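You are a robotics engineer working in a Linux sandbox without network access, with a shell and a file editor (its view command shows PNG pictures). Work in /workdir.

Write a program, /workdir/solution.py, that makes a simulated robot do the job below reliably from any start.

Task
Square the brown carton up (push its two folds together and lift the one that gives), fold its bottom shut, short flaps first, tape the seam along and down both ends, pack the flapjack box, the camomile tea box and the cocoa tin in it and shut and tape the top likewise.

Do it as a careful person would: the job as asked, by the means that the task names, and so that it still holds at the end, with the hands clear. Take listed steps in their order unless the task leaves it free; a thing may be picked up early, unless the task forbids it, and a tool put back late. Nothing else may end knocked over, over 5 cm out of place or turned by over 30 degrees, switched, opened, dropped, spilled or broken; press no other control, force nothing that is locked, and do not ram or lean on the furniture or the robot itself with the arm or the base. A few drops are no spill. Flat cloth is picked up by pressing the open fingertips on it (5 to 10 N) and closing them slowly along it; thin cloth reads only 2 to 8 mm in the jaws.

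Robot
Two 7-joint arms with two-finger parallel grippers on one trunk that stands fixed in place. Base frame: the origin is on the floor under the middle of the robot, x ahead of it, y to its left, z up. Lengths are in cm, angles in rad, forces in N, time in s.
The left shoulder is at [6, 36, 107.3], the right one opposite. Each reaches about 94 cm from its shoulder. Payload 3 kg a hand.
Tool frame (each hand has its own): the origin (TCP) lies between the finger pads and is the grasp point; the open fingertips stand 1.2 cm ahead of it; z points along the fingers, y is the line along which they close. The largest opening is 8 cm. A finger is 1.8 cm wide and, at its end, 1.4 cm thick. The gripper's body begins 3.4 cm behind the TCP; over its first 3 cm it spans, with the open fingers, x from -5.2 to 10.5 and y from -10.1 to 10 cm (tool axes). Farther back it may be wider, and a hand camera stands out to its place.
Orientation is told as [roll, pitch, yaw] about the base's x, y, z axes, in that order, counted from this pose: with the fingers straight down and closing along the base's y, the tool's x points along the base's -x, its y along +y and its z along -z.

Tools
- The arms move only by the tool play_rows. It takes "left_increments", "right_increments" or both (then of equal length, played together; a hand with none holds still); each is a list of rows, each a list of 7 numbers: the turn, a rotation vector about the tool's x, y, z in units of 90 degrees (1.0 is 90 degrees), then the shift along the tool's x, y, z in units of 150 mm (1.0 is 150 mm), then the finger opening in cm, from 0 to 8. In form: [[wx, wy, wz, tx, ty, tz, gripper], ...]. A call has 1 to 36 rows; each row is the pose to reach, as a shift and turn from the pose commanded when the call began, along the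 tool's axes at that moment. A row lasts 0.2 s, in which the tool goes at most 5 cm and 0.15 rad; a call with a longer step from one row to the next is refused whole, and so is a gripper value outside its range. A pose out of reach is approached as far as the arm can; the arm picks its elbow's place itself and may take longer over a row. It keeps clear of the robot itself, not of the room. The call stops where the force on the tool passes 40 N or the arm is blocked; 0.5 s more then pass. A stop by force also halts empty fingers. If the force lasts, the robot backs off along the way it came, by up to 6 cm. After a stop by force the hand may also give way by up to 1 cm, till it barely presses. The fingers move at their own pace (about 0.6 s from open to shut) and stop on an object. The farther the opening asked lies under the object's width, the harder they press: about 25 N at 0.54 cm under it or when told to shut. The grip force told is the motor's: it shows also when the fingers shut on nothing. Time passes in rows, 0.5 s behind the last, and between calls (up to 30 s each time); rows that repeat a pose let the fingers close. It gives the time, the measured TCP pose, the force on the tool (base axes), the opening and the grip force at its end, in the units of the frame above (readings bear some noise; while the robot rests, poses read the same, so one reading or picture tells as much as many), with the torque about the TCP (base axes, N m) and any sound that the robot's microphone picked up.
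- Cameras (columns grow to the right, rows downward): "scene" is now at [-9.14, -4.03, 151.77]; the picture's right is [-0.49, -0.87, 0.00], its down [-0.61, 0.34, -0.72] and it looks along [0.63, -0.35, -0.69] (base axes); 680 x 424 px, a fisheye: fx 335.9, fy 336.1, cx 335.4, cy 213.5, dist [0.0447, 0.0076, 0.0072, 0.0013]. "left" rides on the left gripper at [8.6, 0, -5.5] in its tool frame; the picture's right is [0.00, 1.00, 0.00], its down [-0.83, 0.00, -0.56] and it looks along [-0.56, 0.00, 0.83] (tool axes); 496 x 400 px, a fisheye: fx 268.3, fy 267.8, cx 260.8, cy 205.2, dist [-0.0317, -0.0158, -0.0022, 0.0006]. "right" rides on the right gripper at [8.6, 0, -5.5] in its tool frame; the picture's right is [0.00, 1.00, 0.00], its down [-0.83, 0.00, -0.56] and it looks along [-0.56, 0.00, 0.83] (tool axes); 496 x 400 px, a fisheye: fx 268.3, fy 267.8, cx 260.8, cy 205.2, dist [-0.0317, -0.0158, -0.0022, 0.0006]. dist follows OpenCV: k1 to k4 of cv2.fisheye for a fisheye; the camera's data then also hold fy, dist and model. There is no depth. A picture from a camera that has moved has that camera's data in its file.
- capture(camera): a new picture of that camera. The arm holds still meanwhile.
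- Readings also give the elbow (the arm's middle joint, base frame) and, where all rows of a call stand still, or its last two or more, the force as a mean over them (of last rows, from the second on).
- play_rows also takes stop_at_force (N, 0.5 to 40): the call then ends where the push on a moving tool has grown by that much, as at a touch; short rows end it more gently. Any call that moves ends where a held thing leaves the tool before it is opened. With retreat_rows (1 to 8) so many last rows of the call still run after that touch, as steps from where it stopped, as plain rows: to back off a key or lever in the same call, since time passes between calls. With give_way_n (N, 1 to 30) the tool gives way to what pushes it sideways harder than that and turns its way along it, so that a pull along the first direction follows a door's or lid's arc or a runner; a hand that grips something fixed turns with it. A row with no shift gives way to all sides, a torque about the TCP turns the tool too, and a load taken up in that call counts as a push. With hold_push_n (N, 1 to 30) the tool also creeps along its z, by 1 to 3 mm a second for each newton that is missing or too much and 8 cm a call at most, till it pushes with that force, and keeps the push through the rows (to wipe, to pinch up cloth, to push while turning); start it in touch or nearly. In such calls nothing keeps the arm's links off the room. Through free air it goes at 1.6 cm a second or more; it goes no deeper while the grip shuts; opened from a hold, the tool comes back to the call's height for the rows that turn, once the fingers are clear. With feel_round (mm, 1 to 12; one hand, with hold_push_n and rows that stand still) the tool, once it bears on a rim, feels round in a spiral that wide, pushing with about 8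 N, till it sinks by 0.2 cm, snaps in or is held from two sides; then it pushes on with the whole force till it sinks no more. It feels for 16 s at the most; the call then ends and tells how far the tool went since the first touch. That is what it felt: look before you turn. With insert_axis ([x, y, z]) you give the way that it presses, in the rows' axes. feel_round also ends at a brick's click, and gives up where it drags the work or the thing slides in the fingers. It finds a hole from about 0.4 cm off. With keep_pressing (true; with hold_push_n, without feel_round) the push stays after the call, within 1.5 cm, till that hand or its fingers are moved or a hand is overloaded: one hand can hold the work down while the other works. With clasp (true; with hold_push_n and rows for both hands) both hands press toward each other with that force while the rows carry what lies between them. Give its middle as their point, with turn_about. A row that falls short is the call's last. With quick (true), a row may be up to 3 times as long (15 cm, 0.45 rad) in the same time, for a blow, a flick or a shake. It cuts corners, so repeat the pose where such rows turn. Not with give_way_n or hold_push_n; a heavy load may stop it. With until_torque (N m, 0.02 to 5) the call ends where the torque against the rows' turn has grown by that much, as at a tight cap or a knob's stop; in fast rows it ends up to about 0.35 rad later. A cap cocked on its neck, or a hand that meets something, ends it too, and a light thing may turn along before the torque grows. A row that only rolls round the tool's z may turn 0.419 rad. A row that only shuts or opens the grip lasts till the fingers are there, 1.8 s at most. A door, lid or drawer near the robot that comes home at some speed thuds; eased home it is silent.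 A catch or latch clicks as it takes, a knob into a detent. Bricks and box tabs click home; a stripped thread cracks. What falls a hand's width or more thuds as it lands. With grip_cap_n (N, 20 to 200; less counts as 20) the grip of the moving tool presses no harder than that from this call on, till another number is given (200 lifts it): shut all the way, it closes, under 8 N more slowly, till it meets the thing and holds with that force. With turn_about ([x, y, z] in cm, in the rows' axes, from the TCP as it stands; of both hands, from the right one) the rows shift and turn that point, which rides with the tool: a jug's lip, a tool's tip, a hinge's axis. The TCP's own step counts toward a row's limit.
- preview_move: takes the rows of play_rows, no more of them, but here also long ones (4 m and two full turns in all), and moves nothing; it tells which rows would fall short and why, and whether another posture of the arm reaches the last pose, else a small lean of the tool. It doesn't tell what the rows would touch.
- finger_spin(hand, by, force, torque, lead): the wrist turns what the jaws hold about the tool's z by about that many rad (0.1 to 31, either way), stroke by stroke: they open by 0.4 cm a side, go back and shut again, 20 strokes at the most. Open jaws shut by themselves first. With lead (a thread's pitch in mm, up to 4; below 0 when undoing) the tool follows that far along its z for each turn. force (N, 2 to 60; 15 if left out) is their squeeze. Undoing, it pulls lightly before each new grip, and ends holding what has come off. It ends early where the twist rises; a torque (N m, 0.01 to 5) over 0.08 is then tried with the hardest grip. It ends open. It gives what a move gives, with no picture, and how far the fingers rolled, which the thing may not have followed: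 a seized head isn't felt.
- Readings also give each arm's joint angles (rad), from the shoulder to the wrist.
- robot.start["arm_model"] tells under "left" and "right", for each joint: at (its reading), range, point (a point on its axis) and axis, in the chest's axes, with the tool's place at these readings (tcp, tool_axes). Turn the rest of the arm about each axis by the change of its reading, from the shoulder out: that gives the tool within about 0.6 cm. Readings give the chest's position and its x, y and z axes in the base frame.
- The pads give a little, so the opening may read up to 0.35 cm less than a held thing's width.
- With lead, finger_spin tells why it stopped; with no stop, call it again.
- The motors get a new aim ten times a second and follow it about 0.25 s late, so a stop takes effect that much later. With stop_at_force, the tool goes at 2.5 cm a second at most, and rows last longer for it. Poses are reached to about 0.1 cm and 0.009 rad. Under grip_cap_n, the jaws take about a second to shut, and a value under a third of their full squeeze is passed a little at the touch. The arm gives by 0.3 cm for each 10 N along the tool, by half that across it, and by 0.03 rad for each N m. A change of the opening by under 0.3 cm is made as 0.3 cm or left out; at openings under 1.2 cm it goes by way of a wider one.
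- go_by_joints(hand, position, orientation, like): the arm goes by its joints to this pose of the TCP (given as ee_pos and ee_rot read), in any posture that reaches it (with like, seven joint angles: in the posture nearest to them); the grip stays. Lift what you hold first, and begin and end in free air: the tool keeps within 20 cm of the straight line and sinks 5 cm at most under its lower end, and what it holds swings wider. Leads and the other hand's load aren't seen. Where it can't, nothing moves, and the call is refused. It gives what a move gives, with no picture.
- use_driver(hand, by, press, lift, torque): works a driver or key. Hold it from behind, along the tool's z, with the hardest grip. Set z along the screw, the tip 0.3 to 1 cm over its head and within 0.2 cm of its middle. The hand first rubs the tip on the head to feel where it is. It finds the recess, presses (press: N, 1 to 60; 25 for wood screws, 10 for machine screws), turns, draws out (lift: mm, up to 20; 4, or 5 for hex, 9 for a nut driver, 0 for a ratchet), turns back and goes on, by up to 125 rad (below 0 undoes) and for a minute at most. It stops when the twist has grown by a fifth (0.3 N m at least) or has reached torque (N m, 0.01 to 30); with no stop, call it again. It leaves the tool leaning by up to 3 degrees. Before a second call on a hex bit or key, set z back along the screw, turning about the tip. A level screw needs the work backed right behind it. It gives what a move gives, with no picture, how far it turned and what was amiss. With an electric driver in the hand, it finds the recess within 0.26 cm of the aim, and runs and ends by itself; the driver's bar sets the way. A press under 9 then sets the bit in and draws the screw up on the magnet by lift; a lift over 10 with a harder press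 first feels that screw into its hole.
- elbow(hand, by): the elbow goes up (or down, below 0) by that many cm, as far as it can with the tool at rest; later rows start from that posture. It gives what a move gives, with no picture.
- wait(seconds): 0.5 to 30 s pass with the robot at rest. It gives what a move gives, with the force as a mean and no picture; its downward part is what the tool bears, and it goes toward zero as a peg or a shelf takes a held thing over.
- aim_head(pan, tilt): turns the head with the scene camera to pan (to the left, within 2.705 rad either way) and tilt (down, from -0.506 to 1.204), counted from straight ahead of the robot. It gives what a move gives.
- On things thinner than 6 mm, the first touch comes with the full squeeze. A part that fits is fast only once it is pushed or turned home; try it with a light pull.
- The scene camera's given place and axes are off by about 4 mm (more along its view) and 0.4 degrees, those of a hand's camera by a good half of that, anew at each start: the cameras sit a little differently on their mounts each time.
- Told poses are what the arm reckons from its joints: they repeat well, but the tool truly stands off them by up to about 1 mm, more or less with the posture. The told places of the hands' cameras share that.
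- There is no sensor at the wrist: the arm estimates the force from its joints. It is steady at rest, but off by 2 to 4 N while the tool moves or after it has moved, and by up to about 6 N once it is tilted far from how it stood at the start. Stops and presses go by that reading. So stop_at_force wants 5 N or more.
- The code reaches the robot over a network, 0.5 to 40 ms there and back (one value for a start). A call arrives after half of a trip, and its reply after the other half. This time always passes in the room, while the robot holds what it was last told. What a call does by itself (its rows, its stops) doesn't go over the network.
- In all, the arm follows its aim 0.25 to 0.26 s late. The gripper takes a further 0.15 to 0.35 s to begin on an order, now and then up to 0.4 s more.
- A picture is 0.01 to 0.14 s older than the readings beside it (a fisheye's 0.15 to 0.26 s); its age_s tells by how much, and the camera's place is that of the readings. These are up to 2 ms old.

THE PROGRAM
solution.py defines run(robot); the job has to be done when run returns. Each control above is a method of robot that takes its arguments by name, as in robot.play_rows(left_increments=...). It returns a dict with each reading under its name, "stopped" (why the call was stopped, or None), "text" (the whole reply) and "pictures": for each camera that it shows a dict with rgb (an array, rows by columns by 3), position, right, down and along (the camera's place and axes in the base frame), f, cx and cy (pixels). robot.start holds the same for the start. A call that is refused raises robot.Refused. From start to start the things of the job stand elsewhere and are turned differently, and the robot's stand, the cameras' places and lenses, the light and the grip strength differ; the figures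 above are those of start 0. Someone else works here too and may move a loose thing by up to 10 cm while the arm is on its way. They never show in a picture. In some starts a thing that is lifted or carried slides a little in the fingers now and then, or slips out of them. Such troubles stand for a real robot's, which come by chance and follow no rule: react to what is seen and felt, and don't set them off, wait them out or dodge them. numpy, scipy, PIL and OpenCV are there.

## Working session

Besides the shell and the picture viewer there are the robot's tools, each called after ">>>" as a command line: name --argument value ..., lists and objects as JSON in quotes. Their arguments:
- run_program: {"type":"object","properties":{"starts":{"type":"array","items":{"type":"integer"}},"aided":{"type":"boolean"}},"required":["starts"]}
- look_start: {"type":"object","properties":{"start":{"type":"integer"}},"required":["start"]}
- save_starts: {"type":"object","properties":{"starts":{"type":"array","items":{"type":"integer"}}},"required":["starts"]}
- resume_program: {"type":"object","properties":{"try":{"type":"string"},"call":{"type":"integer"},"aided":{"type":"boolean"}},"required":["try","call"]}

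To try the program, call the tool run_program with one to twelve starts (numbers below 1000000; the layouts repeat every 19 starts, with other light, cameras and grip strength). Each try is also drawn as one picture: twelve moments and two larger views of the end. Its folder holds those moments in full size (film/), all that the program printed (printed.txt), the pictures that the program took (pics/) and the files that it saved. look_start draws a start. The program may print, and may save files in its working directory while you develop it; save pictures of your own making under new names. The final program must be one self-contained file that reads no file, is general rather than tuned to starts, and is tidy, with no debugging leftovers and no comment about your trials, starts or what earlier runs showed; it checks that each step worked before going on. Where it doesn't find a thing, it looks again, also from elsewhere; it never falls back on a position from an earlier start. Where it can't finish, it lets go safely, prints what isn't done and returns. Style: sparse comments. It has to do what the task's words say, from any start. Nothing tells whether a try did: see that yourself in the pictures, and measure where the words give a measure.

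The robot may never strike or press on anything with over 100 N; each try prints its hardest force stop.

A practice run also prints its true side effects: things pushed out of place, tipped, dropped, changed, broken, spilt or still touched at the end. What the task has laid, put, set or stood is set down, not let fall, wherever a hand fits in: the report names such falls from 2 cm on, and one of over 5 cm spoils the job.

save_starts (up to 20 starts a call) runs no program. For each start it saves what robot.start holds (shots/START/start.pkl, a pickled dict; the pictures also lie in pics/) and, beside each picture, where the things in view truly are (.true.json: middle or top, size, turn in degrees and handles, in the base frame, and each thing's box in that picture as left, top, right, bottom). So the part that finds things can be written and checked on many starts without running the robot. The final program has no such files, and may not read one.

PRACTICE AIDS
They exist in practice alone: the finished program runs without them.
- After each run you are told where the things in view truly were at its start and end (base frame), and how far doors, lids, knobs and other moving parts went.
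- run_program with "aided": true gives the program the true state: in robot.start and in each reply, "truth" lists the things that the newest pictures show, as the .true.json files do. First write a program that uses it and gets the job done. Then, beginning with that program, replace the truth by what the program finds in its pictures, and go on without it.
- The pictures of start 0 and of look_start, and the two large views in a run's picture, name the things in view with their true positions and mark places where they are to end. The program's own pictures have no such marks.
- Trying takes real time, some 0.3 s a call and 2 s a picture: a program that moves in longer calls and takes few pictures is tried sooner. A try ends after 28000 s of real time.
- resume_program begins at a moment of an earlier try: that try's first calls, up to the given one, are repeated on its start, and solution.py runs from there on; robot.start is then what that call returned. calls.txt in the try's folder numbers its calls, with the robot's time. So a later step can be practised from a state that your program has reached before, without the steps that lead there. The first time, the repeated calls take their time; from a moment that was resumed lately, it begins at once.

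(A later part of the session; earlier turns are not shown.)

View /tmp/m_scene0.png

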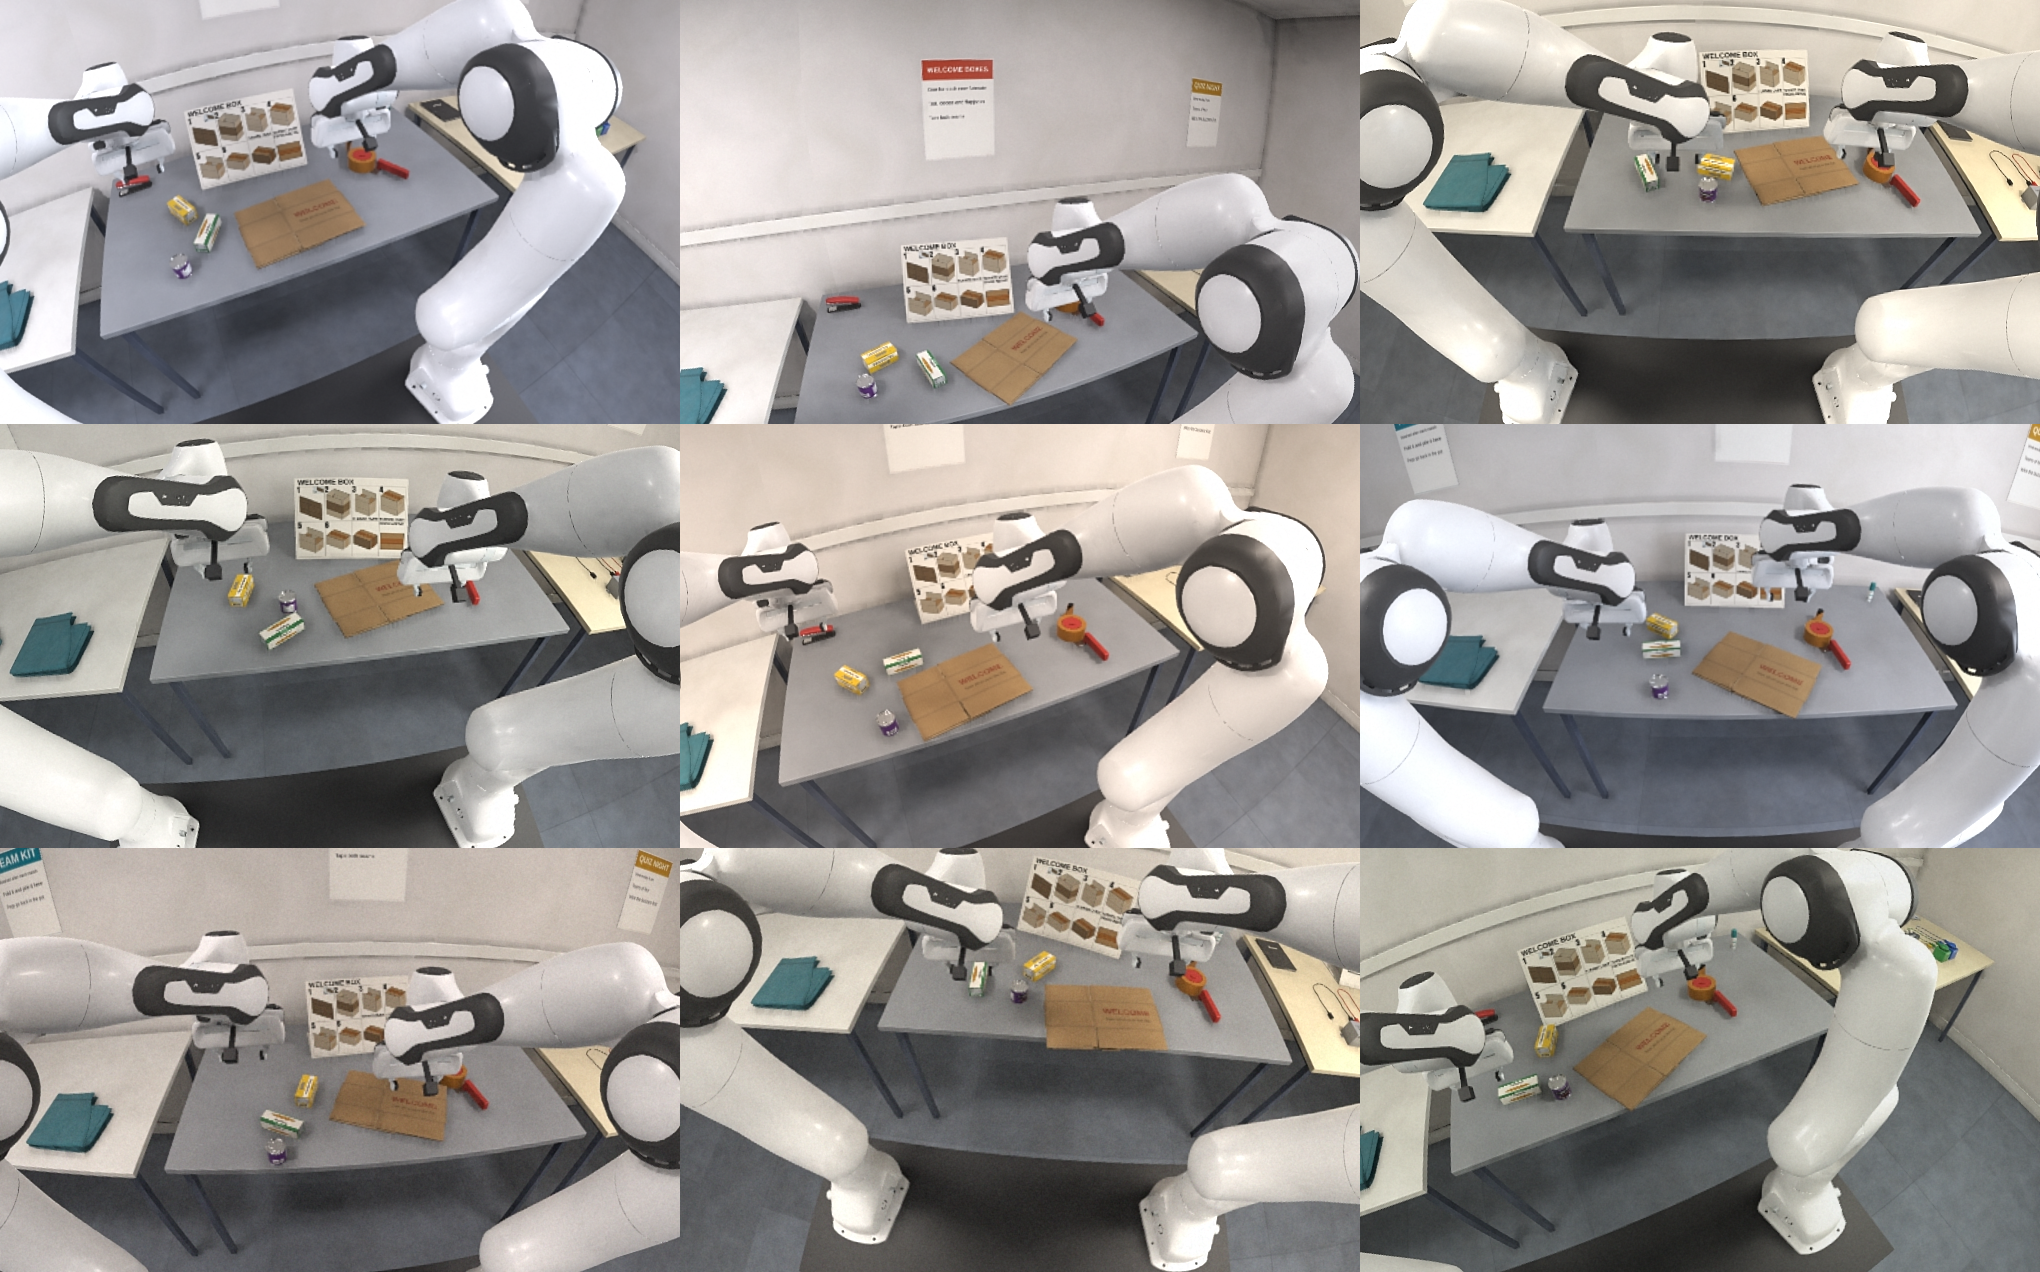

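```bash
mkdir -p /workdir/dev; cd /workdir; cat > dev/lib.py <<'EOF'
import numpy as np
import cv2
from scipy.spatial.transform import Rotation as Rot

R0 = np.diag([-1.0, 1.0, -1.0])
X, Y, Z = np.eye(3)


def V(*a):
    return np.array(a, float)


def unit(v):
    return np.asarray(v, float) / np.linalg.norm(v)


def rot(axis, deg):
    return Rot.from_rotvec(unit(axis) * np.radians(deg)).as_matrix()


def rpy_to_mat(r):
    return Rot.from_euler('xyz', r).as_matrix() @ R0


def mat_to_rpy(R):
    return Rot.from_matrix(R @ R0.T).as_euler('xyz')


def down(yaw=0.0):
    return rot(Z, yaw) @ R0


def frame(z, x):
    z = unit(z)
    x = unit(x - z * np.dot(x, z))
    return np.column_stack([x, np.cross(z, x), z])


def angle_between(Ra, Rb):
    return np.linalg.norm(Rot.from_matrix(Ra.T @ Rb).as_rotvec())


class Arms:
    def __init__(self, robot):
        self.robot = robot
        self.last = robot.start
        self.p, self.R, self.g = {}, {}, {}
        for h in ('left', 'right'):
            self.sync(h)
            self.g[h] = 8.0 if self.last[h + '_grip_force'] < 3 and self.width(h) > 7.8 else (0.0 if self.last[h + '_grip_force'] > 5 else self.width(h))

    def pos(self, h):
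        return np.array(self.last[h + '_ee_pos'], float)

    def ori(self, h):
        return rpy_to_mat(self.last[h + '_ee_rot'])

    def force(self, h):
        return np.array(self.last[h + '_contact_force'], float)

    def width(self, h):
        return self.last[h + '_width']

    def joints(self, h):
        return np.array(self.last[h + '_joint angles'], float)

    def sync(self, h):
        self.p[h], self.R[h] = self.pos(h), self.ori(h)

    def row(self, h, p, R, g):
        w = Rot.from_matrix(self.R[h].T @ R).as_rotvec() / (np.pi / 2)
        t = self.R[h].T @ (p - self.p[h]) / 15.0
        return [float(v) for v in (*w, *t, g)]

    def play(self, paths, **kw):
        n = max(len(v) for v in paths.values())
        paths = {h: list(v) + [v[-1]] * (n - len(v)) for h, v in paths.items()}
        for i in range(0, n, 36):
            args = {h + '_increments': [self.row(h, *s) for s in v[i:i + 36]] for h, v in paths.items()}
            self.last = self.robot.play_rows(**args, **kw)
            for h, v in paths.items():
                self.p[h], self.R[h], self.g[h] = v[i:i + 36][-1]
            if self.last['stopped']:
                for h in paths:
                    self.sync(h)
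                return self.last['stopped']
        return None

    def path(self, h, ways, step=4.0, turn=0.14):
        p0, Ra, g0 = self.p[h], self.R[h], self.g[h]
        out = []
        for w in ways:
            p1, Rb, g1 = (list(w) + [None, None])[:3]
            p1 = p0 if p1 is None else np.array(p1, float)
            Rb = Ra if Rb is None else Rb
            g1 = g0 if g1 is None else g1
            rv = Rot.from_matrix(Ra.T @ Rb).as_rotvec()
            n = int(max(1, np.ceil(np.linalg.norm(p1 - p0) / step), np.ceil(np.linalg.norm(rv) / turn)))
            for k in range(1, n + 1):
                out.append((p0 + (p1 - p0) * k / n, Ra @ Rot.from_rotvec(rv * k / n).as_matrix(), g1))
            p0, Ra, g0 = p1, Rb, g1
        return out

    def move(self, h, p=None, R=None, g=None, step=4.0, turn=0.14, **kw):
        return self.play({h: self.path(h, [(p, R, g)], step, turn)}, **kw)

    def via(self, h, ways, step=4.0, turn=0.14, **kw):
        return self.play({h: self.path(h, ways, step, turn)}, **kw)

    def both(self, left, right, step=4.0, turn=0.14, **kw):
        return self.play({'left': self.path('left', left, step, turn), 'right': self.path('right', right, step, turn)}, **kw)

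    def grip(self, h, g, **kw):
        return self.play({h: [(self.p[h], self.R[h], g)]}, **kw)

    def jump(self, h, p, R, like=None):
        kw = {} if like is None else {'like': [float(v) for v in like]}
        self.last = self.robot.go_by_joints(hand=h, position=[float(v) for v in p], orientation=[float(v) for v in mat_to_rpy(R)], **kw)
        self.sync(h)

    def shot(self, cam):
        self.last = self.robot.capture(camera=cam)
        return self.last['pictures'][cam]

    def say(self, tag=''):
        s = tag
        for h in ('left', 'right'):
            s += ' | %s p%s rpy%s F%s w%.2f gf%.0f' % (h[0], np.round(self.pos(h), 2).tolist(), np.round(np.degrees(self.last[h + '_ee_rot'])).tolist(), np.round(self.force(h), 1).tolist(), self.width(h), self.last[h + '_grip_force'])
        print(s, self.last['stopped'] or '')


CAM_IN_TOOL = V(8.6, 0, -5.5)
CAM_AXES = np.column_stack([V(0, 1, 0), unit(V(-0.8265, 0, -0.563)), unit(V(-0.563, 0, 0.8265))])


def look_pose(eye, target, up_hint):
    along = unit(np.array(target, float) - eye)
    dn = unit(up_hint - along * np.dot(up_hint, along))
    C = np.column_stack([np.cross(dn, along), dn, along])
    R = C @ CAM_AXES.T
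    return np.array(eye, float) - R @ CAM_IN_TOOL, R
EOF
cat > dev/e1.py <<'EOF'
def run(robot):
    A = Arms(robot)
    print(list(robot.start.keys()))
    r = robot.aim_head(pan=-0.2, tilt=0.7)
    print(r['text']); print(r.keys(), r.get('pictures',{}).keys())
    A.move('left', V(50, 35, 108))
    print(A.last['text'], A.last['pictures'].keys())
    p, R = look_pose(V(80, -12, 100), V(102, -10, 85), X)
    A.move('right', p, R); A.say('card')
    A.shot('right')
    print(A.last['text'])
    for eye, tg in [(V(68, -55, 100), V(74, -55, 76)), (V(55, -55, 95), V(74, -55, 76)), (V(70, -25, 100), V(74, -25, 74))]:
        p, R = look_pose(eye, tg, X)
        A.move('right', p, R); A.say('gun')
        A.shot('right')
        for t in A.last.get('truth', []): print(t)
    A.move('right', V(50, -60, 108), down())
    A.shot('scene')
    print(A.last.get('truth'))
EOF
cat dev/lib.py dev/e1.py > solution.py
```

```text
(no output)
```

>>> run_program --starts '[0]' --aided true

```text
start 0: the program ran to its end; ended at 17 s after 12 calls; force stops 0; side effects: none; picture: runs/002_start0/film.png
truly, at the start (base frame, cm): brown carton middle [73.9, -19.0, 74.2], turned -99.0 degrees; flapjack box middle [78.9, 4.9, 76.1], turned 88.0 degrees; brown carton inside top [69.0, -18.3, 81.8], turned -99.0 degrees; camomile tea box middle [89.8, 18.7, 76.4], turned 162.0 degrees; cocoa tin middle [64.2, 3.4, 76.8], turned -133.0 degrees; brown carton back bottom flap middle [62.4, -32.4, 75.1], turned to 0.0 degrees (shut 90.0, open 0.0); brown carton front bottom flap middle [64.6, -17.6, 74.2], turned to 0.0 degrees (shut 90.0, open 0.0); brown carton left bottom flap middle [65.5, -14.2, 74.8], turned to 0.0 degrees (shut 90.0, open 0.0); brown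 carton back wall middle [71.6, -33.8, 75.1], turned to 178.0 degrees (shut 90.0, open 0.0); brown carton left wall middle [74.4, -15.5, 74.8], turned to 2.0 degrees (shut 90.0, open 0.0)
truly, at the end (base frame, cm): brown carton middle [73.9, -19.0, 74.2], turned -99.0 degrees; flapjack box middle [78.9, 4.9, 76.1], turned 88.0 degrees; brown carton inside top [69.0, -18.3, 81.8], turned -99.0 degrees; camomile tea box middle [89.8, 18.7, 76.4], turned 162.0 degrees; cocoa tin middle [64.2, 3.4, 76.8], turned -133.0 degrees; red tape gun middle [76.4, -55.2, 76.9], turned 17.0 degrees; brown carton right bottom flap middle [62.2, -35.9, 74.4], turned to -0.0 degrees (shut 90.0, open 0.0); brown carton back bottom flap middle [62.4, -32.4, 75.1], turned to 0.0 degrees (shut 90.0, open 0.0)
truly, parts that move: brown carton back bottom flap turns from 90 (shut) to 0 (open) degrees: 0 at the start, 0 to 0 on the way, 0 at the end; brown carton front bottom flap turns from 90 (shut) to 0 (open) degrees: 0 at the start, 0 to 0 on the way, 0 at the end; brown carton left bottom flap turns from 90 (shut) to 0 (open) degrees: 0 at the start, 0 to 0 on the way, 0 at the end; brown carton back wall turns from 90 (shut) to 0 (open) degrees: 178 at the start, 178 to 178 on the way, 178 at the end; brown carton left wall turns from 90 (shut) to 0 (open) degrees: 2 at the start, 2 to 2 on the way, 2 at the end; brown carton left top flap turns from 90 (shut) to 0 (open) degrees: 0 at the start, 0 to 0 on the way, 0 at the end; brown carton front top flap turns from 90 (shut) to 0 (open) degrees: 0 at the start, 0 to 0 on the way, 0 at the end; brown carton back top flap turns from 90 (shut) to 0 (open) degrees: 0 at the start, 0 to 0 on the way, 0 at the end
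.4, -19.8, 74.2], 'now': 0.0, 'shut_open': [90.0, 0.0]}
{'name': 'brown carton back top flap', 'centre': [80.9, -35.2, 75.1], 'handles': [[83.9, -35.7, 75.1]], 'moves': 'turns', 'axis': [0.15, 0.99, 0.0], 'pivot': [77.1, -34.7, 75.1], 'now': 0.0, 'shut_open': [90.0, 0.0]}
{'name': 'brown carton left top flap', 'centre': [83.3, -16.9, 74.8], 'handles': [[86.3, -17.3, 74.8]], 'moves': 'turns', 'axis': [0.15, 0.99, -0.03], 'pivot': [79.5, -16.3, 74.8], 'now': 0.0, 'shut_open': [90.0, 0.0]}
{'name': 'brown carton front bottom flap', 'centre': [64.6, -17.6, 74.2], 'handles': [[62.2, -13.6, 74.2]], 'moves': 'turns', 'axis': [0.15, 0.99, 0.0], 'pivot': [68.4, -18.2, 74.2], 'now': 0.0, 'shut_open': [90.0, 0.0]}
{'name': 'brown carton left bottom flap', 'centre': [65.5, -14.2, 74.8], 'handles': [[62.2, -16.1, 74.9]], 'moves': 'turns', 'axis': [-0.15, -0.99, 0.03], 'pivot': [69.3, -14.8, 74.8], 'now': 0.0, 'shut_open': [90.0, 0.0]}
{'name': 'brown carton back bottom flap', 'centre': [62.4, -32.4, 75.1], 'handles': [[58.9, -35.5, 75.1]], 'moves': 'turns', 'axis': [-0.15, -0.99, 0.0], 'pivot': [66.1, -33.0, 75.1], 'now': 0.0, 'shut_open': [90.0, 0.0]}
{'name': 'red tape gun', 'centre': [76.4, -55.2, 76.9], 'size': [30.7, 12.5, 5.8], 'yaw': 17.0, 'tilt': 0, 'foot_top_z': [74.0, 79.8], 'handles': [[67.9, -59.5, 76.9]]}
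{'name': 'carton leaflet', 'centre': [108.2, -12.4, 87.3], 'size': [42.0, 19.3, 26.5], 'yaw': -102.0, 'tilt': 0, 'foot_top_z': [74.0, 100.5]}
[{'name': 'brown carton', 'centre': [73.9, -19.0, 74.2], 'size': [22.0, 11.1, 0.4], 'yaw': -99.0, 'tilt': 0, 'foot_top_z': [74.0, 74.3]}, {'name': 'flapjack box', 'centre': [78.9, 4.9, 76.1], 'size': [13.0, 4.6, 4.2], 'yaw': 88.0, 'tilt': 0, 'foot_top_z': [74.0, 78.2]}, {'name': 'brown carton inside', 'top': [69.0, -18.3, 81.8], 'size': [20.8, 13.8], 'yaw': -99.0}, {'name': 'camomile tea box', 'centre': [89.8, 18.7, 76.4], 'size': [11.0, 5.2, 4.8], 'yaw': 162.0, 'tilt': 0, 'foot_top_z': [74.0, 78.8]}, {'name': 'cocoa tin', 'centre': [64.2, 3.4, 76.8], 'size': [5.4, 5.4, 5.6], 'yaw': -133.0, 'tilt': 0, 'foot_top_z': [74.0, 79.6]}, {'name': 'red tape gun', 'centre': [76.4, -55.2, 76.9], 'size': [30.7, 12.5, 5.8], 'yaw': 17.0, 'tilt': 0, 'foot_top_z': [74.0, 79.8], 'handles': [[67.9, -59.5, 76.9]]}, {'name': 'brown carton back bottom flap', 'centre': [62.4, -32.4, 75.1], 'handles': [[58.9, -35.5, 75.1]], 'moves': 'turns', 'axis': [-0.15, -0.99, 0.0], 'pivot': [66.1, -33.0, 75.1], 'now': 0.0, 'shut_open': [90.0, 0.0]}]
```

```bash
cd /workdir; ls runs/002_start0 runs/002_start0/*/; cat runs/002_start0/calls.txt; grep -v "^{'name\|^\[{'name" runs/002_start0/printed.txt | cut -c1-400 | head -90; grep "^{'name" runs/002_start0/printed.txt | sort -u | grep -v "flap'\|box\|tin"
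```

```text
runs/002_start0:
calls.txt
film
film.png
pics
printed.txt
solution.py

runs/002_start0/film/:
00_0s.png
01_0s.png
02_7s.png
03_7s.png
04_7s.png
05_14s.png
06_14s.png
07_17s.png
08_17s.png
09_17s.png
10_17s.png
11_17s.png

runs/002_start0/pics/:
000_left.json
000_left.png
000_right.json
000_right.png
000_scene.json
000_scene.png
005_right.json
005_right.png
007_right.json
007_right.png
009_right.json
009_right.png
012_right.json
012_right.png
014_scene.json
014_scene.png
1 1.2 s aim_head
2 3.9 s play_rows
3 7.2 s play_rows
4 7.2 s capture
5 10.1 s play_rows
6 10.1 s capture
7 11.5 s play_rows
8 11.5 s capture
9 13.8 s play_rows
10 13.8 s capture
11 16.8 s play_rows
12 16.8 s capture
['stopped', 'text', 'clock', 'left_ee_pos', 'left_ee_rot', 'left_contact_force', 'left_torque', 'left_width', 'left_grip_force', 'left_joint angles', 'left_elbow', 'right_ee_pos', 'right_ee_rot', 'right_contact_force', 'right_torque', 'right_width', 'right_grip_force', 'right_joint angles', 'right_elbow', 'chest position', 'chest axes', 'head pan, tilt', 'truth', 'pictures', 'arm_model']
clock: 1.2
left_ee_pos: [58.07, 11.91, 108.21]
left_ee_rot: [0.0, 0.0, -0.002]
left_contact_force: [0.0, 0.0, 0.0]
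left_torque: [-0.01, 0.0, 0.02]
left_width: 8.0
left_grip_force: 0.0
left_joint angles: [0.356, 0.07, 0.079, 1.953, -0.007, 1.119, 0.436]
left_elbow: [15.48, 31.81, 138.19]
right_ee_pos: [46.44, -22.34, 101.86]
right_ee_rot: [0.0, 0.0, -0.002]
right_contact_force: [0.1, 0.0, -0.1]
right_torque: [0.01, 0.01, 0.0]
right_width: 8.0
right_grip_force: 0.1
right_joint angles: [0.187, -0.298, 0.138, 2.536, 0.051, 0.902, 0.286]
right_elbow: [4.3, -35.19, 139.89]
chest position: [-0.02, -0.0, 107.3]
chest axes: [[1.0, 0.0, 0.0], [0.0, 1.0, 0.0], [0.0, 0.0, 1.0]]
head pan, tilt: [-0.204, 0.702]
dict_keys(['stopped', 'text', 'clock', 'left_ee_pos', 'left_ee_rot', 'left_contact_force', 'left_torque', 'left_width', 'left_grip_force', 'left_joint angles', 'left_elbow', 'right_ee_pos', 'right_ee_rot', 'right_contact_force', 'right_torque', 'right_width', 'right_grip_force', 'right_joint angles', 'right_elbow', 'chest position', 'chest axes', 'head pan, tilt', 'truth', 'pictures']) dict_keys([
clock: 3.9
left_ee_pos: [50.08, 34.98, 108.03]
left_ee_rot: [0.0, 0.0, -0.002]
left_contact_force: [1.2, -1.7, -1.8]
left_torque: [0.12, 0.13, 0.07]
left_width: 8.0
left_grip_force: 0.1
left_joint angles: [0.162, -0.33, -0.129, 2.396, -0.049, 1.073, 0.059]
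left_elbow: [3.71, 37.5, 139.81]
right_ee_pos: [46.45, -22.33, 101.86]
right_ee_rot: [0.0, 0.0, -0.002]
right_contact_force: [-0.1, -0.7, -0.1]
right_torque: [-0.16, 0.1, -0.02]
right_width: 8.0
right_grip_force: 0.1
right_joint angles: [0.187, -0.298, 0.138, 2.536, 0.051, 0.902, 0.288]
right_elbow: [4.3, -35.19, 139.89]
left joints allow a turn about the tool's z of: [4.538, -2.094]
chest position: [-0.01, -0.0, 107.3]
chest axes: [[1.0, 0.0001, -0.0001], [-0.0001, 1.0, 0.0], [0.0001, 0.0, 1.0]]
head pan, tilt: [-0.202, 0.702] dict_keys([])
card | l p[50.07, 34.96, 108.02] rpy[0.0, 0.0, -0.0] F[1.4, -0.1, 0.5] w8.00 gf0 | r p[89.99, -11.67, 97.93] rpy[8.0, -21.0, -3.0] F[0.3, 0.5, -1.3] w8.00 gf0 
taken
gun | l p[50.06, 34.97, 108.0] rpy[0.0, 0.0, -0.0] F[0.3, -1.1, 0.0] w8.00 gf0 | r p[74.13, -55.0, 91.88] rpy[0.0, 20.0, 0.0] F[-1.4, 1.1, 1.5] w8.00 gf0 
gun | l p[50.09, 34.95, 108.0] rpy[0.0, 0.0, -0.0] F[-0.2, -1.1, -1.4] w8.00 gf0 | r p[64.51, -54.97, 91.17] rpy[-0.0, -11.0, 0.0] F[-0.2, 0.2, -0.4] w8.00 gf0 
gun | l p[50.05, 34.94, 108.03] rpy[0.0, 0.0, -0.0] F[0.1, -1.4, -1.6] w8.00 gf0 | r p[75.36, -24.97, 91.37] rpy[-0.0, 25.0, -0.0] F[-1.9, -0.3, 2.4] w8.00 gf0 
{'name': 'brown carton back wall', 'centre': [71.6, -33.8, 75.1], 'moves': 'turns', 'axis': [-0.99, 0.15, 0.0], 'pivot': [70.0, -44.7, 74.9], 'now': 178.0, 'shut_open': [90.0, 0.0]}
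{'name': 'brown carton inside', 'top': [69.0, -18.3, 81.8], 'size': [20.8, 13.8], 'yaw': -99.0}
{'name': 'brown carton left wall', 'centre': [74.4, -15.5, 74.8], 'moves': 'turns', 'axis': [-0.99, 0.15, 0.0], 'pivot': [73.3, -22.9, 74.9], 'now': 2.0, 'shut_open': [90.0, 0.0]}
{'name': 'brown carton right wall', 'centre': [71.1, -37.3, 74.4], 'moves': 'turns', 'axis': [-0.99, 0.15, 0.0], 'pivot': [72.2, -29.9, 74.3], 'now': 2.0, 'shut_open': [90.0, 0.0]}
{'name': 'brown carton', 'centre': [73.9, -19.0, 74.2], 'size': [22.0, 11.1, 0.4], 'yaw': -99.0, 'tilt': 0, 'foot_top_z': [74.0, 74.3]}
{'name': 'carton leaflet', 'centre': [108.2, -12.4, 87.3], 'size': [42.0, 19.3, 26.5], 'yaw': -102.0, 'tilt': 0, 'foot_top_z': [74.0, 100.5]}
{'name': 'red tape gun', 'centre': [76.4, -55.2, 76.9], 'size': [30.7, 12.5, 5.8], 'yaw': 17.0, 'tilt': 0, 'foot_top_z': [74.0, 79.8], 'handles': [[67.9, -59.5, 76.9]]}
```

```bash
cd /workdir; cat > dev/tile.py <<'EOF'
import sys
from PIL import Image, ImageDraw
# usage: tile.py out cols scale files...
out, cols, sc = sys.argv[1], int(sys.argv[2]), float(sys.argv[3])
ims=[]
for f in sys.argv[4:]:
    crop=None
    if '@' in f:
        f,c=f.split('@'); crop=tuple(int(v) for v in c.split(','))
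    im=Image.open(f).convert('RGB')
    if crop: im=im.crop(crop)
    im=im.resize((int(im.width*sc),int(im.height*sc)),Image.LANCZOS)
    ImageDraw.Draw(im).text((3,3),f.split('/')[-1],fill=(255,255,0))
    ims.append(im)
w=max(i.width for i in ims); h=max(i.height for i in ims)
M=Image.new('RGB',(w*cols,h*((len(ims)+cols-1)//cols)))
for i,im in enumerate(ims): M.paste(im,((i%cols)*w,(i//cols)*h))
M.save(out)
EOF
P=runs/002_start0/pics; python3 dev/tile.py /tmp/a.png 2 1.8 $P/005_right.png $P/007_right.png $P/009_right.png $P/012_right.png
```

```text
(no output)
```

View /tmp/a.png

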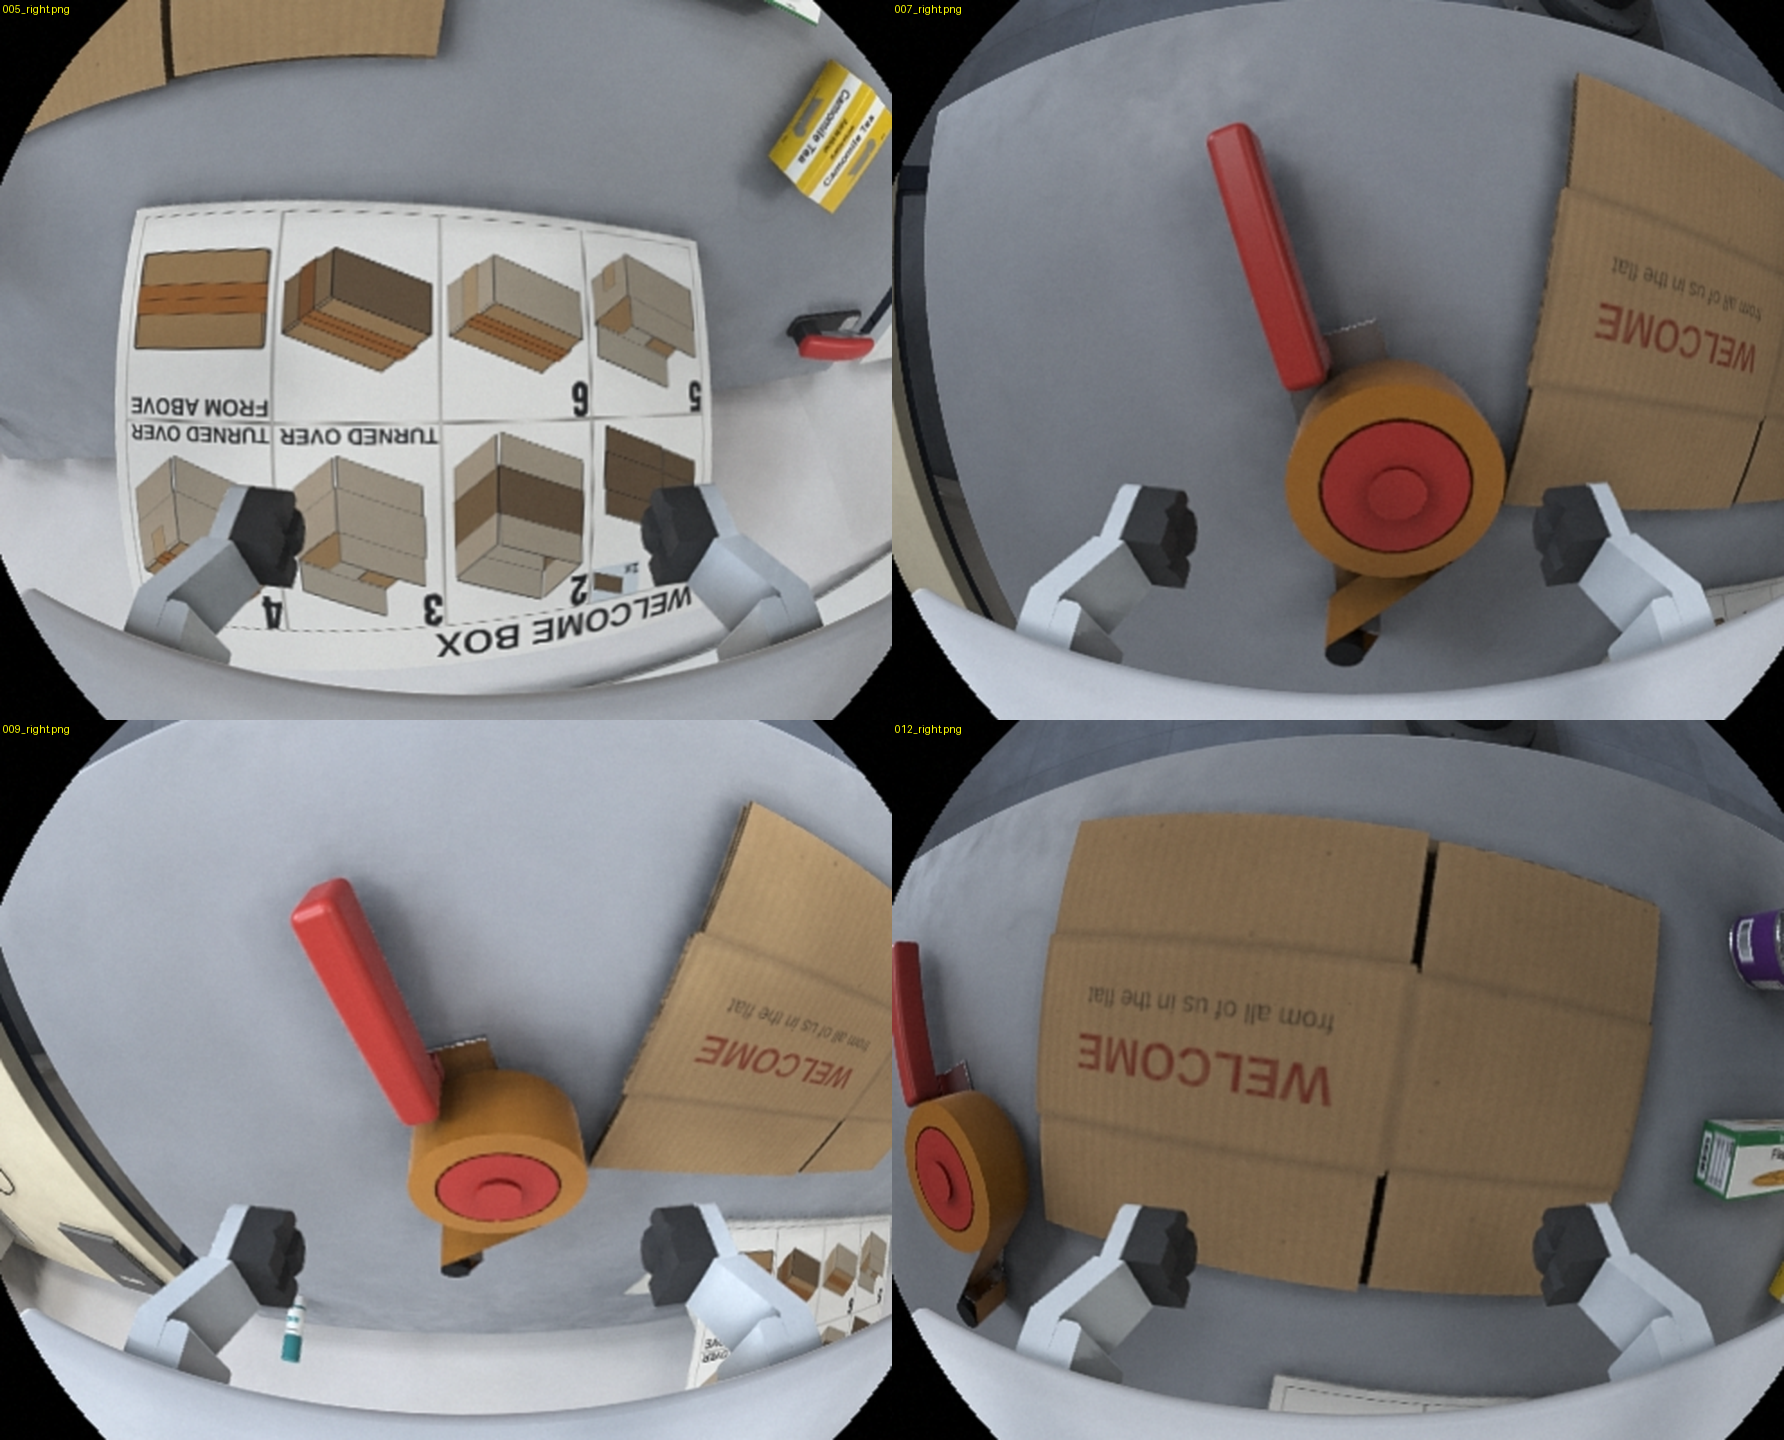

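```bash
cd /workdir; cat > dev/e1.py <<'EOF'
def run(robot):
    A = Arms(robot)
    A.move('left', V(50, 35, 108))
    c = V(76.4, -55.2, 76.9)
    A.move('right', V(65,-55,108))
    views = [(V(76,-55,98), c, X), (V(80,-55,96), c+V(4,1,0), X), (V(70,-57,96), c+V(-3,0,0), X),
             (V(76,-36,86), c, -Y*1.0+Z), (V(83,-40,85), c+V(7,2,0), -Y+Z),(V(66,-40,85), c+V(-2,0,0), -Y+Z), (V(80,-75,86), c, Y+Z), (V(86,-68,85), c+V(7,2,0), Y+Z), (V(74,-72,85), c+V(-2,0,0), Y+Z)]
    for eye, tg, up in views:
        p, R = look_pose(eye, tg, up)
        A.move('right', A.p['right']+V(0,0,8))
        A.move('right', p+V(0,0,8), R)
        A.move('right', p, R); A.say('gun')
        A.shot('right')
EOF
cat dev/lib.py dev/e1.py > solution.py
```

```text
(no output)
```

>>> run_program --starts '[0]' --aided true

```text
start 0: the program ran to its end; ended at 40 s after 38 calls; force stops 0; side effects: none; picture: runs/003_start0/film.png
truly, at the start (base frame, cm): brown carton middle [73.9, -19.0, 74.2], turned -99.0 degrees; flapjack box middle [78.9, 4.9, 76.1], turned 88.0 degrees; brown carton inside top [69.0, -18.3, 81.8], turned -99.0 degrees; camomile tea box middle [89.8, 18.7, 76.4], turned 162.0 degrees; cocoa tin middle [64.2, 3.4, 76.8], turned -133.0 degrees; brown carton back bottom flap middle [62.4, -32.4, 75.1], turned to 0.0 degrees (shut 90.0, open 0.0); brown carton front bottom flap middle [64.6, -17.6, 74.2], turned to 0.0 degrees (shut 90.0, open 0.0); brown carton left bottom flap middle [65.5, -14.2, 74.8], turned to 0.0 degrees (shut 90.0, open 0.0); brown carton back wall middle [71.6, -33.8, 75.1], turned to 178.0 degrees (shut 90.0, open 0.0); brown carton left wall middle [74.4, -15.5, 74.8], turned to 2.0 degrees (shut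 90.0, open 0.0)
truly, at the end (base frame, cm): brown carton middle [73.9, -19.0, 74.2], turned -99.0 degrees; flapjack box middle [78.9, 4.9, 76.1], turned 88.0 degrees; brown carton inside top [69.0, -18.3, 81.8], turned -99.0 degrees; camomile tea box middle [89.8, 18.7, 76.4], turned 162.0 degrees; cocoa tin middle [64.2, 3.4, 76.8], turned -133.0 degrees; brown carton right bottom flap middle [62.2, -35.9, 74.4], turned to -0.0 degrees (shut 90.0, open 0.0); brown carton right wall middle [71.1, -37.3, 74.4], turned to 2.0 degrees (shut 90.0, open 0.0); brown carton back bottom flap middle [62.4, -32.4, 75.1], turned to 0.0 degrees (shut 90.0, open 0.0); red tape gun middle [76.4, -55.2, 76.9], turned 17.0 degrees; brown carton back wall middle [71.6, -33.8, 75.1], turned to 178.0 degrees (shut 90.0, open 0.0); brown carton right top flap middle [80.0, -38.6, 74.4], turned to -0.0 degrees (shut 90.0, open 0.0); brown carton back top flap middle [80.9, -35.2, 75.1], turned to 0.0 degrees (shut 90.0, open 0.0); brown carton front bottom flap middle [64.6, -17.6, 74.2], turned to 0.0 degrees (shut 90.0, open 0.0); brown carton left bottom flap middle [65.5, -14.2, 74.8], turned to 0.0 degrees (shut 90.0, open 0.0); brown carton left wall middle [74.4, -15.5, 74.8], turned to 2.0 degrees (shut 90.0, open 0.0); brown carton front top flap middle [83.2, -20.4, 74.2], turned to 0.0 degrees (shut 90.0, open 0.0)
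truly, parts that move: brown carton back bottom flap turns from 90 (shut) to 0 (open) degrees: 0 at the start, 0 to 0 on the way, 0 at the end; brown carton front bottom flap turns from 90 (shut) to 0 (open) degrees: 0 at the start, 0 to 0 on the way, 0 at the end; brown carton left bottom flap turns from 90 (shut) to 0 (open) degrees: 0 at the start, 0 to 0 on the way, 0 at the end; brown carton back wall turns from 90 (shut) to 0 (open) degrees: 178 at the start, 178 to 178 on the way, 178 at the end; brown carton left wall turns from 90 (shut) to 0 (open) degrees: 2 at the start, 2 to 2 on the way, 2 at the end; brown carton back top flap turns from 90 (shut) to 0 (open) degrees: 0 at the start, 0 to 0 on the way, 0 at the end; brown carton front top flap turns from 90 (shut) to 0 (open) degrees: 0 at the start, 0 to 0 on the way, 0 at the end; brown carton left top flap turns from 90 (shut) to 0 (open) degrees: 0 at the start, 0 to 0 on the way, 0 at the end
gun | l p[49.99, 35.03, 107.96] rpy[0.0, 0.0, -0.0] F[1.1, -1.9, 0.1] w8.00 gf0 | r p[75.87, -54.94, 96.46] rpy[-0.0, 20.0, -0.0] F[-2.1, -0.5, 2.4] w8.00 gf0 
gun | l p[49.99, 35.03, 107.96] rpy[0.0, 0.0, -0.0] F[1.1, -1.8, -0.7] w8.00 gf0 | r p[75.83, -55.27, 96.37] rpy[-0.0, 20.0, -0.0] F[-1.9, -0.1, 0.7] w8.00 gf0 
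gun | l p[50.0, 35.04, 108.0] rpy[0.0, 0.0, -0.0] F[1.5, -2.6, -0.8] w8.00 gf0 | r p[67.4, -56.87, 95.3] rpy[3.0, 11.0, 1.0] F[0.2, -1.3, -0.3] w8.00 gf0 
gun | l p[49.99, 35.05, 107.98] rpy[0.0, 0.0, -0.0] F[2.2, -2.9, -0.9] w8.00 gf0 | r p[68.41, -46.94, 93.08] rpy[16.0, -32.0, -98.0] F[1.3, -1.1, 1.7] w8.00 gf0 
gun | l p[49.97, 35.02, 108.0] rpy[0.0, 0.0, -0.0] F[0.5, -1.9, 0.1] w8.00 gf0 | r p[75.69, -50.95, 92.93] rpy[16.0, -27.0, -96.0] F[1.7, -0.4, 1.5] w8.00 gf0 
gun | l p[49.98, 35.01, 108.0] rpy[0.0, 0.0, -0.0] F[-0.6, -0.2, -1.1] w8.00 gf0 | r p[62.37, -50.36, 90.63] rpy[36.0, -32.0, -88.0] F[0.4, 0.2, 0.6] w8.00 gf0 
gun | l p[49.94, 35.02, 108.01] rpy[0.0, 0.0, -0.0] F[0.9, -0.2, -1.9] w8.00 gf0 | r p[66.82, -56.81, 92.71] rpy[11.0, -47.0, 8.0] F[1.4, 1.1, 1.1] w8.00 gf0 
gun | l p[49.99, 35.0, 107.99] rpy[0.0, 0.0, -0.0] F[1.3, -0.8, -1.4] w8.00 gf0 | r p[68.15, -57.15, 92.73] rpy[10.0, -47.0, 8.0] F[2.4, 2.0, -0.4] w8.00 gf0 
gun | l p[49.99, 34.99, 108.0] rpy[0.0, 0.0, -0.0] F[1.8, -0.7, -1.0] w8.00 gf0 | r p[62.96, -47.13, 92.39] rpy[4.0, -50.0, 3.0] F[3.5, 1.8, -0.7] w8.00 gf0
```

```bash
cd /workdir; P=runs/003_start0/pics; ls $P | grep png | tr '\n' ' '; python3 dev/tile.py /tmp/a.png 3 1.3 $(ls $P/*_right.png | grep -v 000)
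```

```text
000_left.png 000_right.png 000_scene.png 007_right.png 012_right.png 016_right.png 021_right.png 026_right.png 030_right.png 035_right.png 040_right.png 044_right.png 
```

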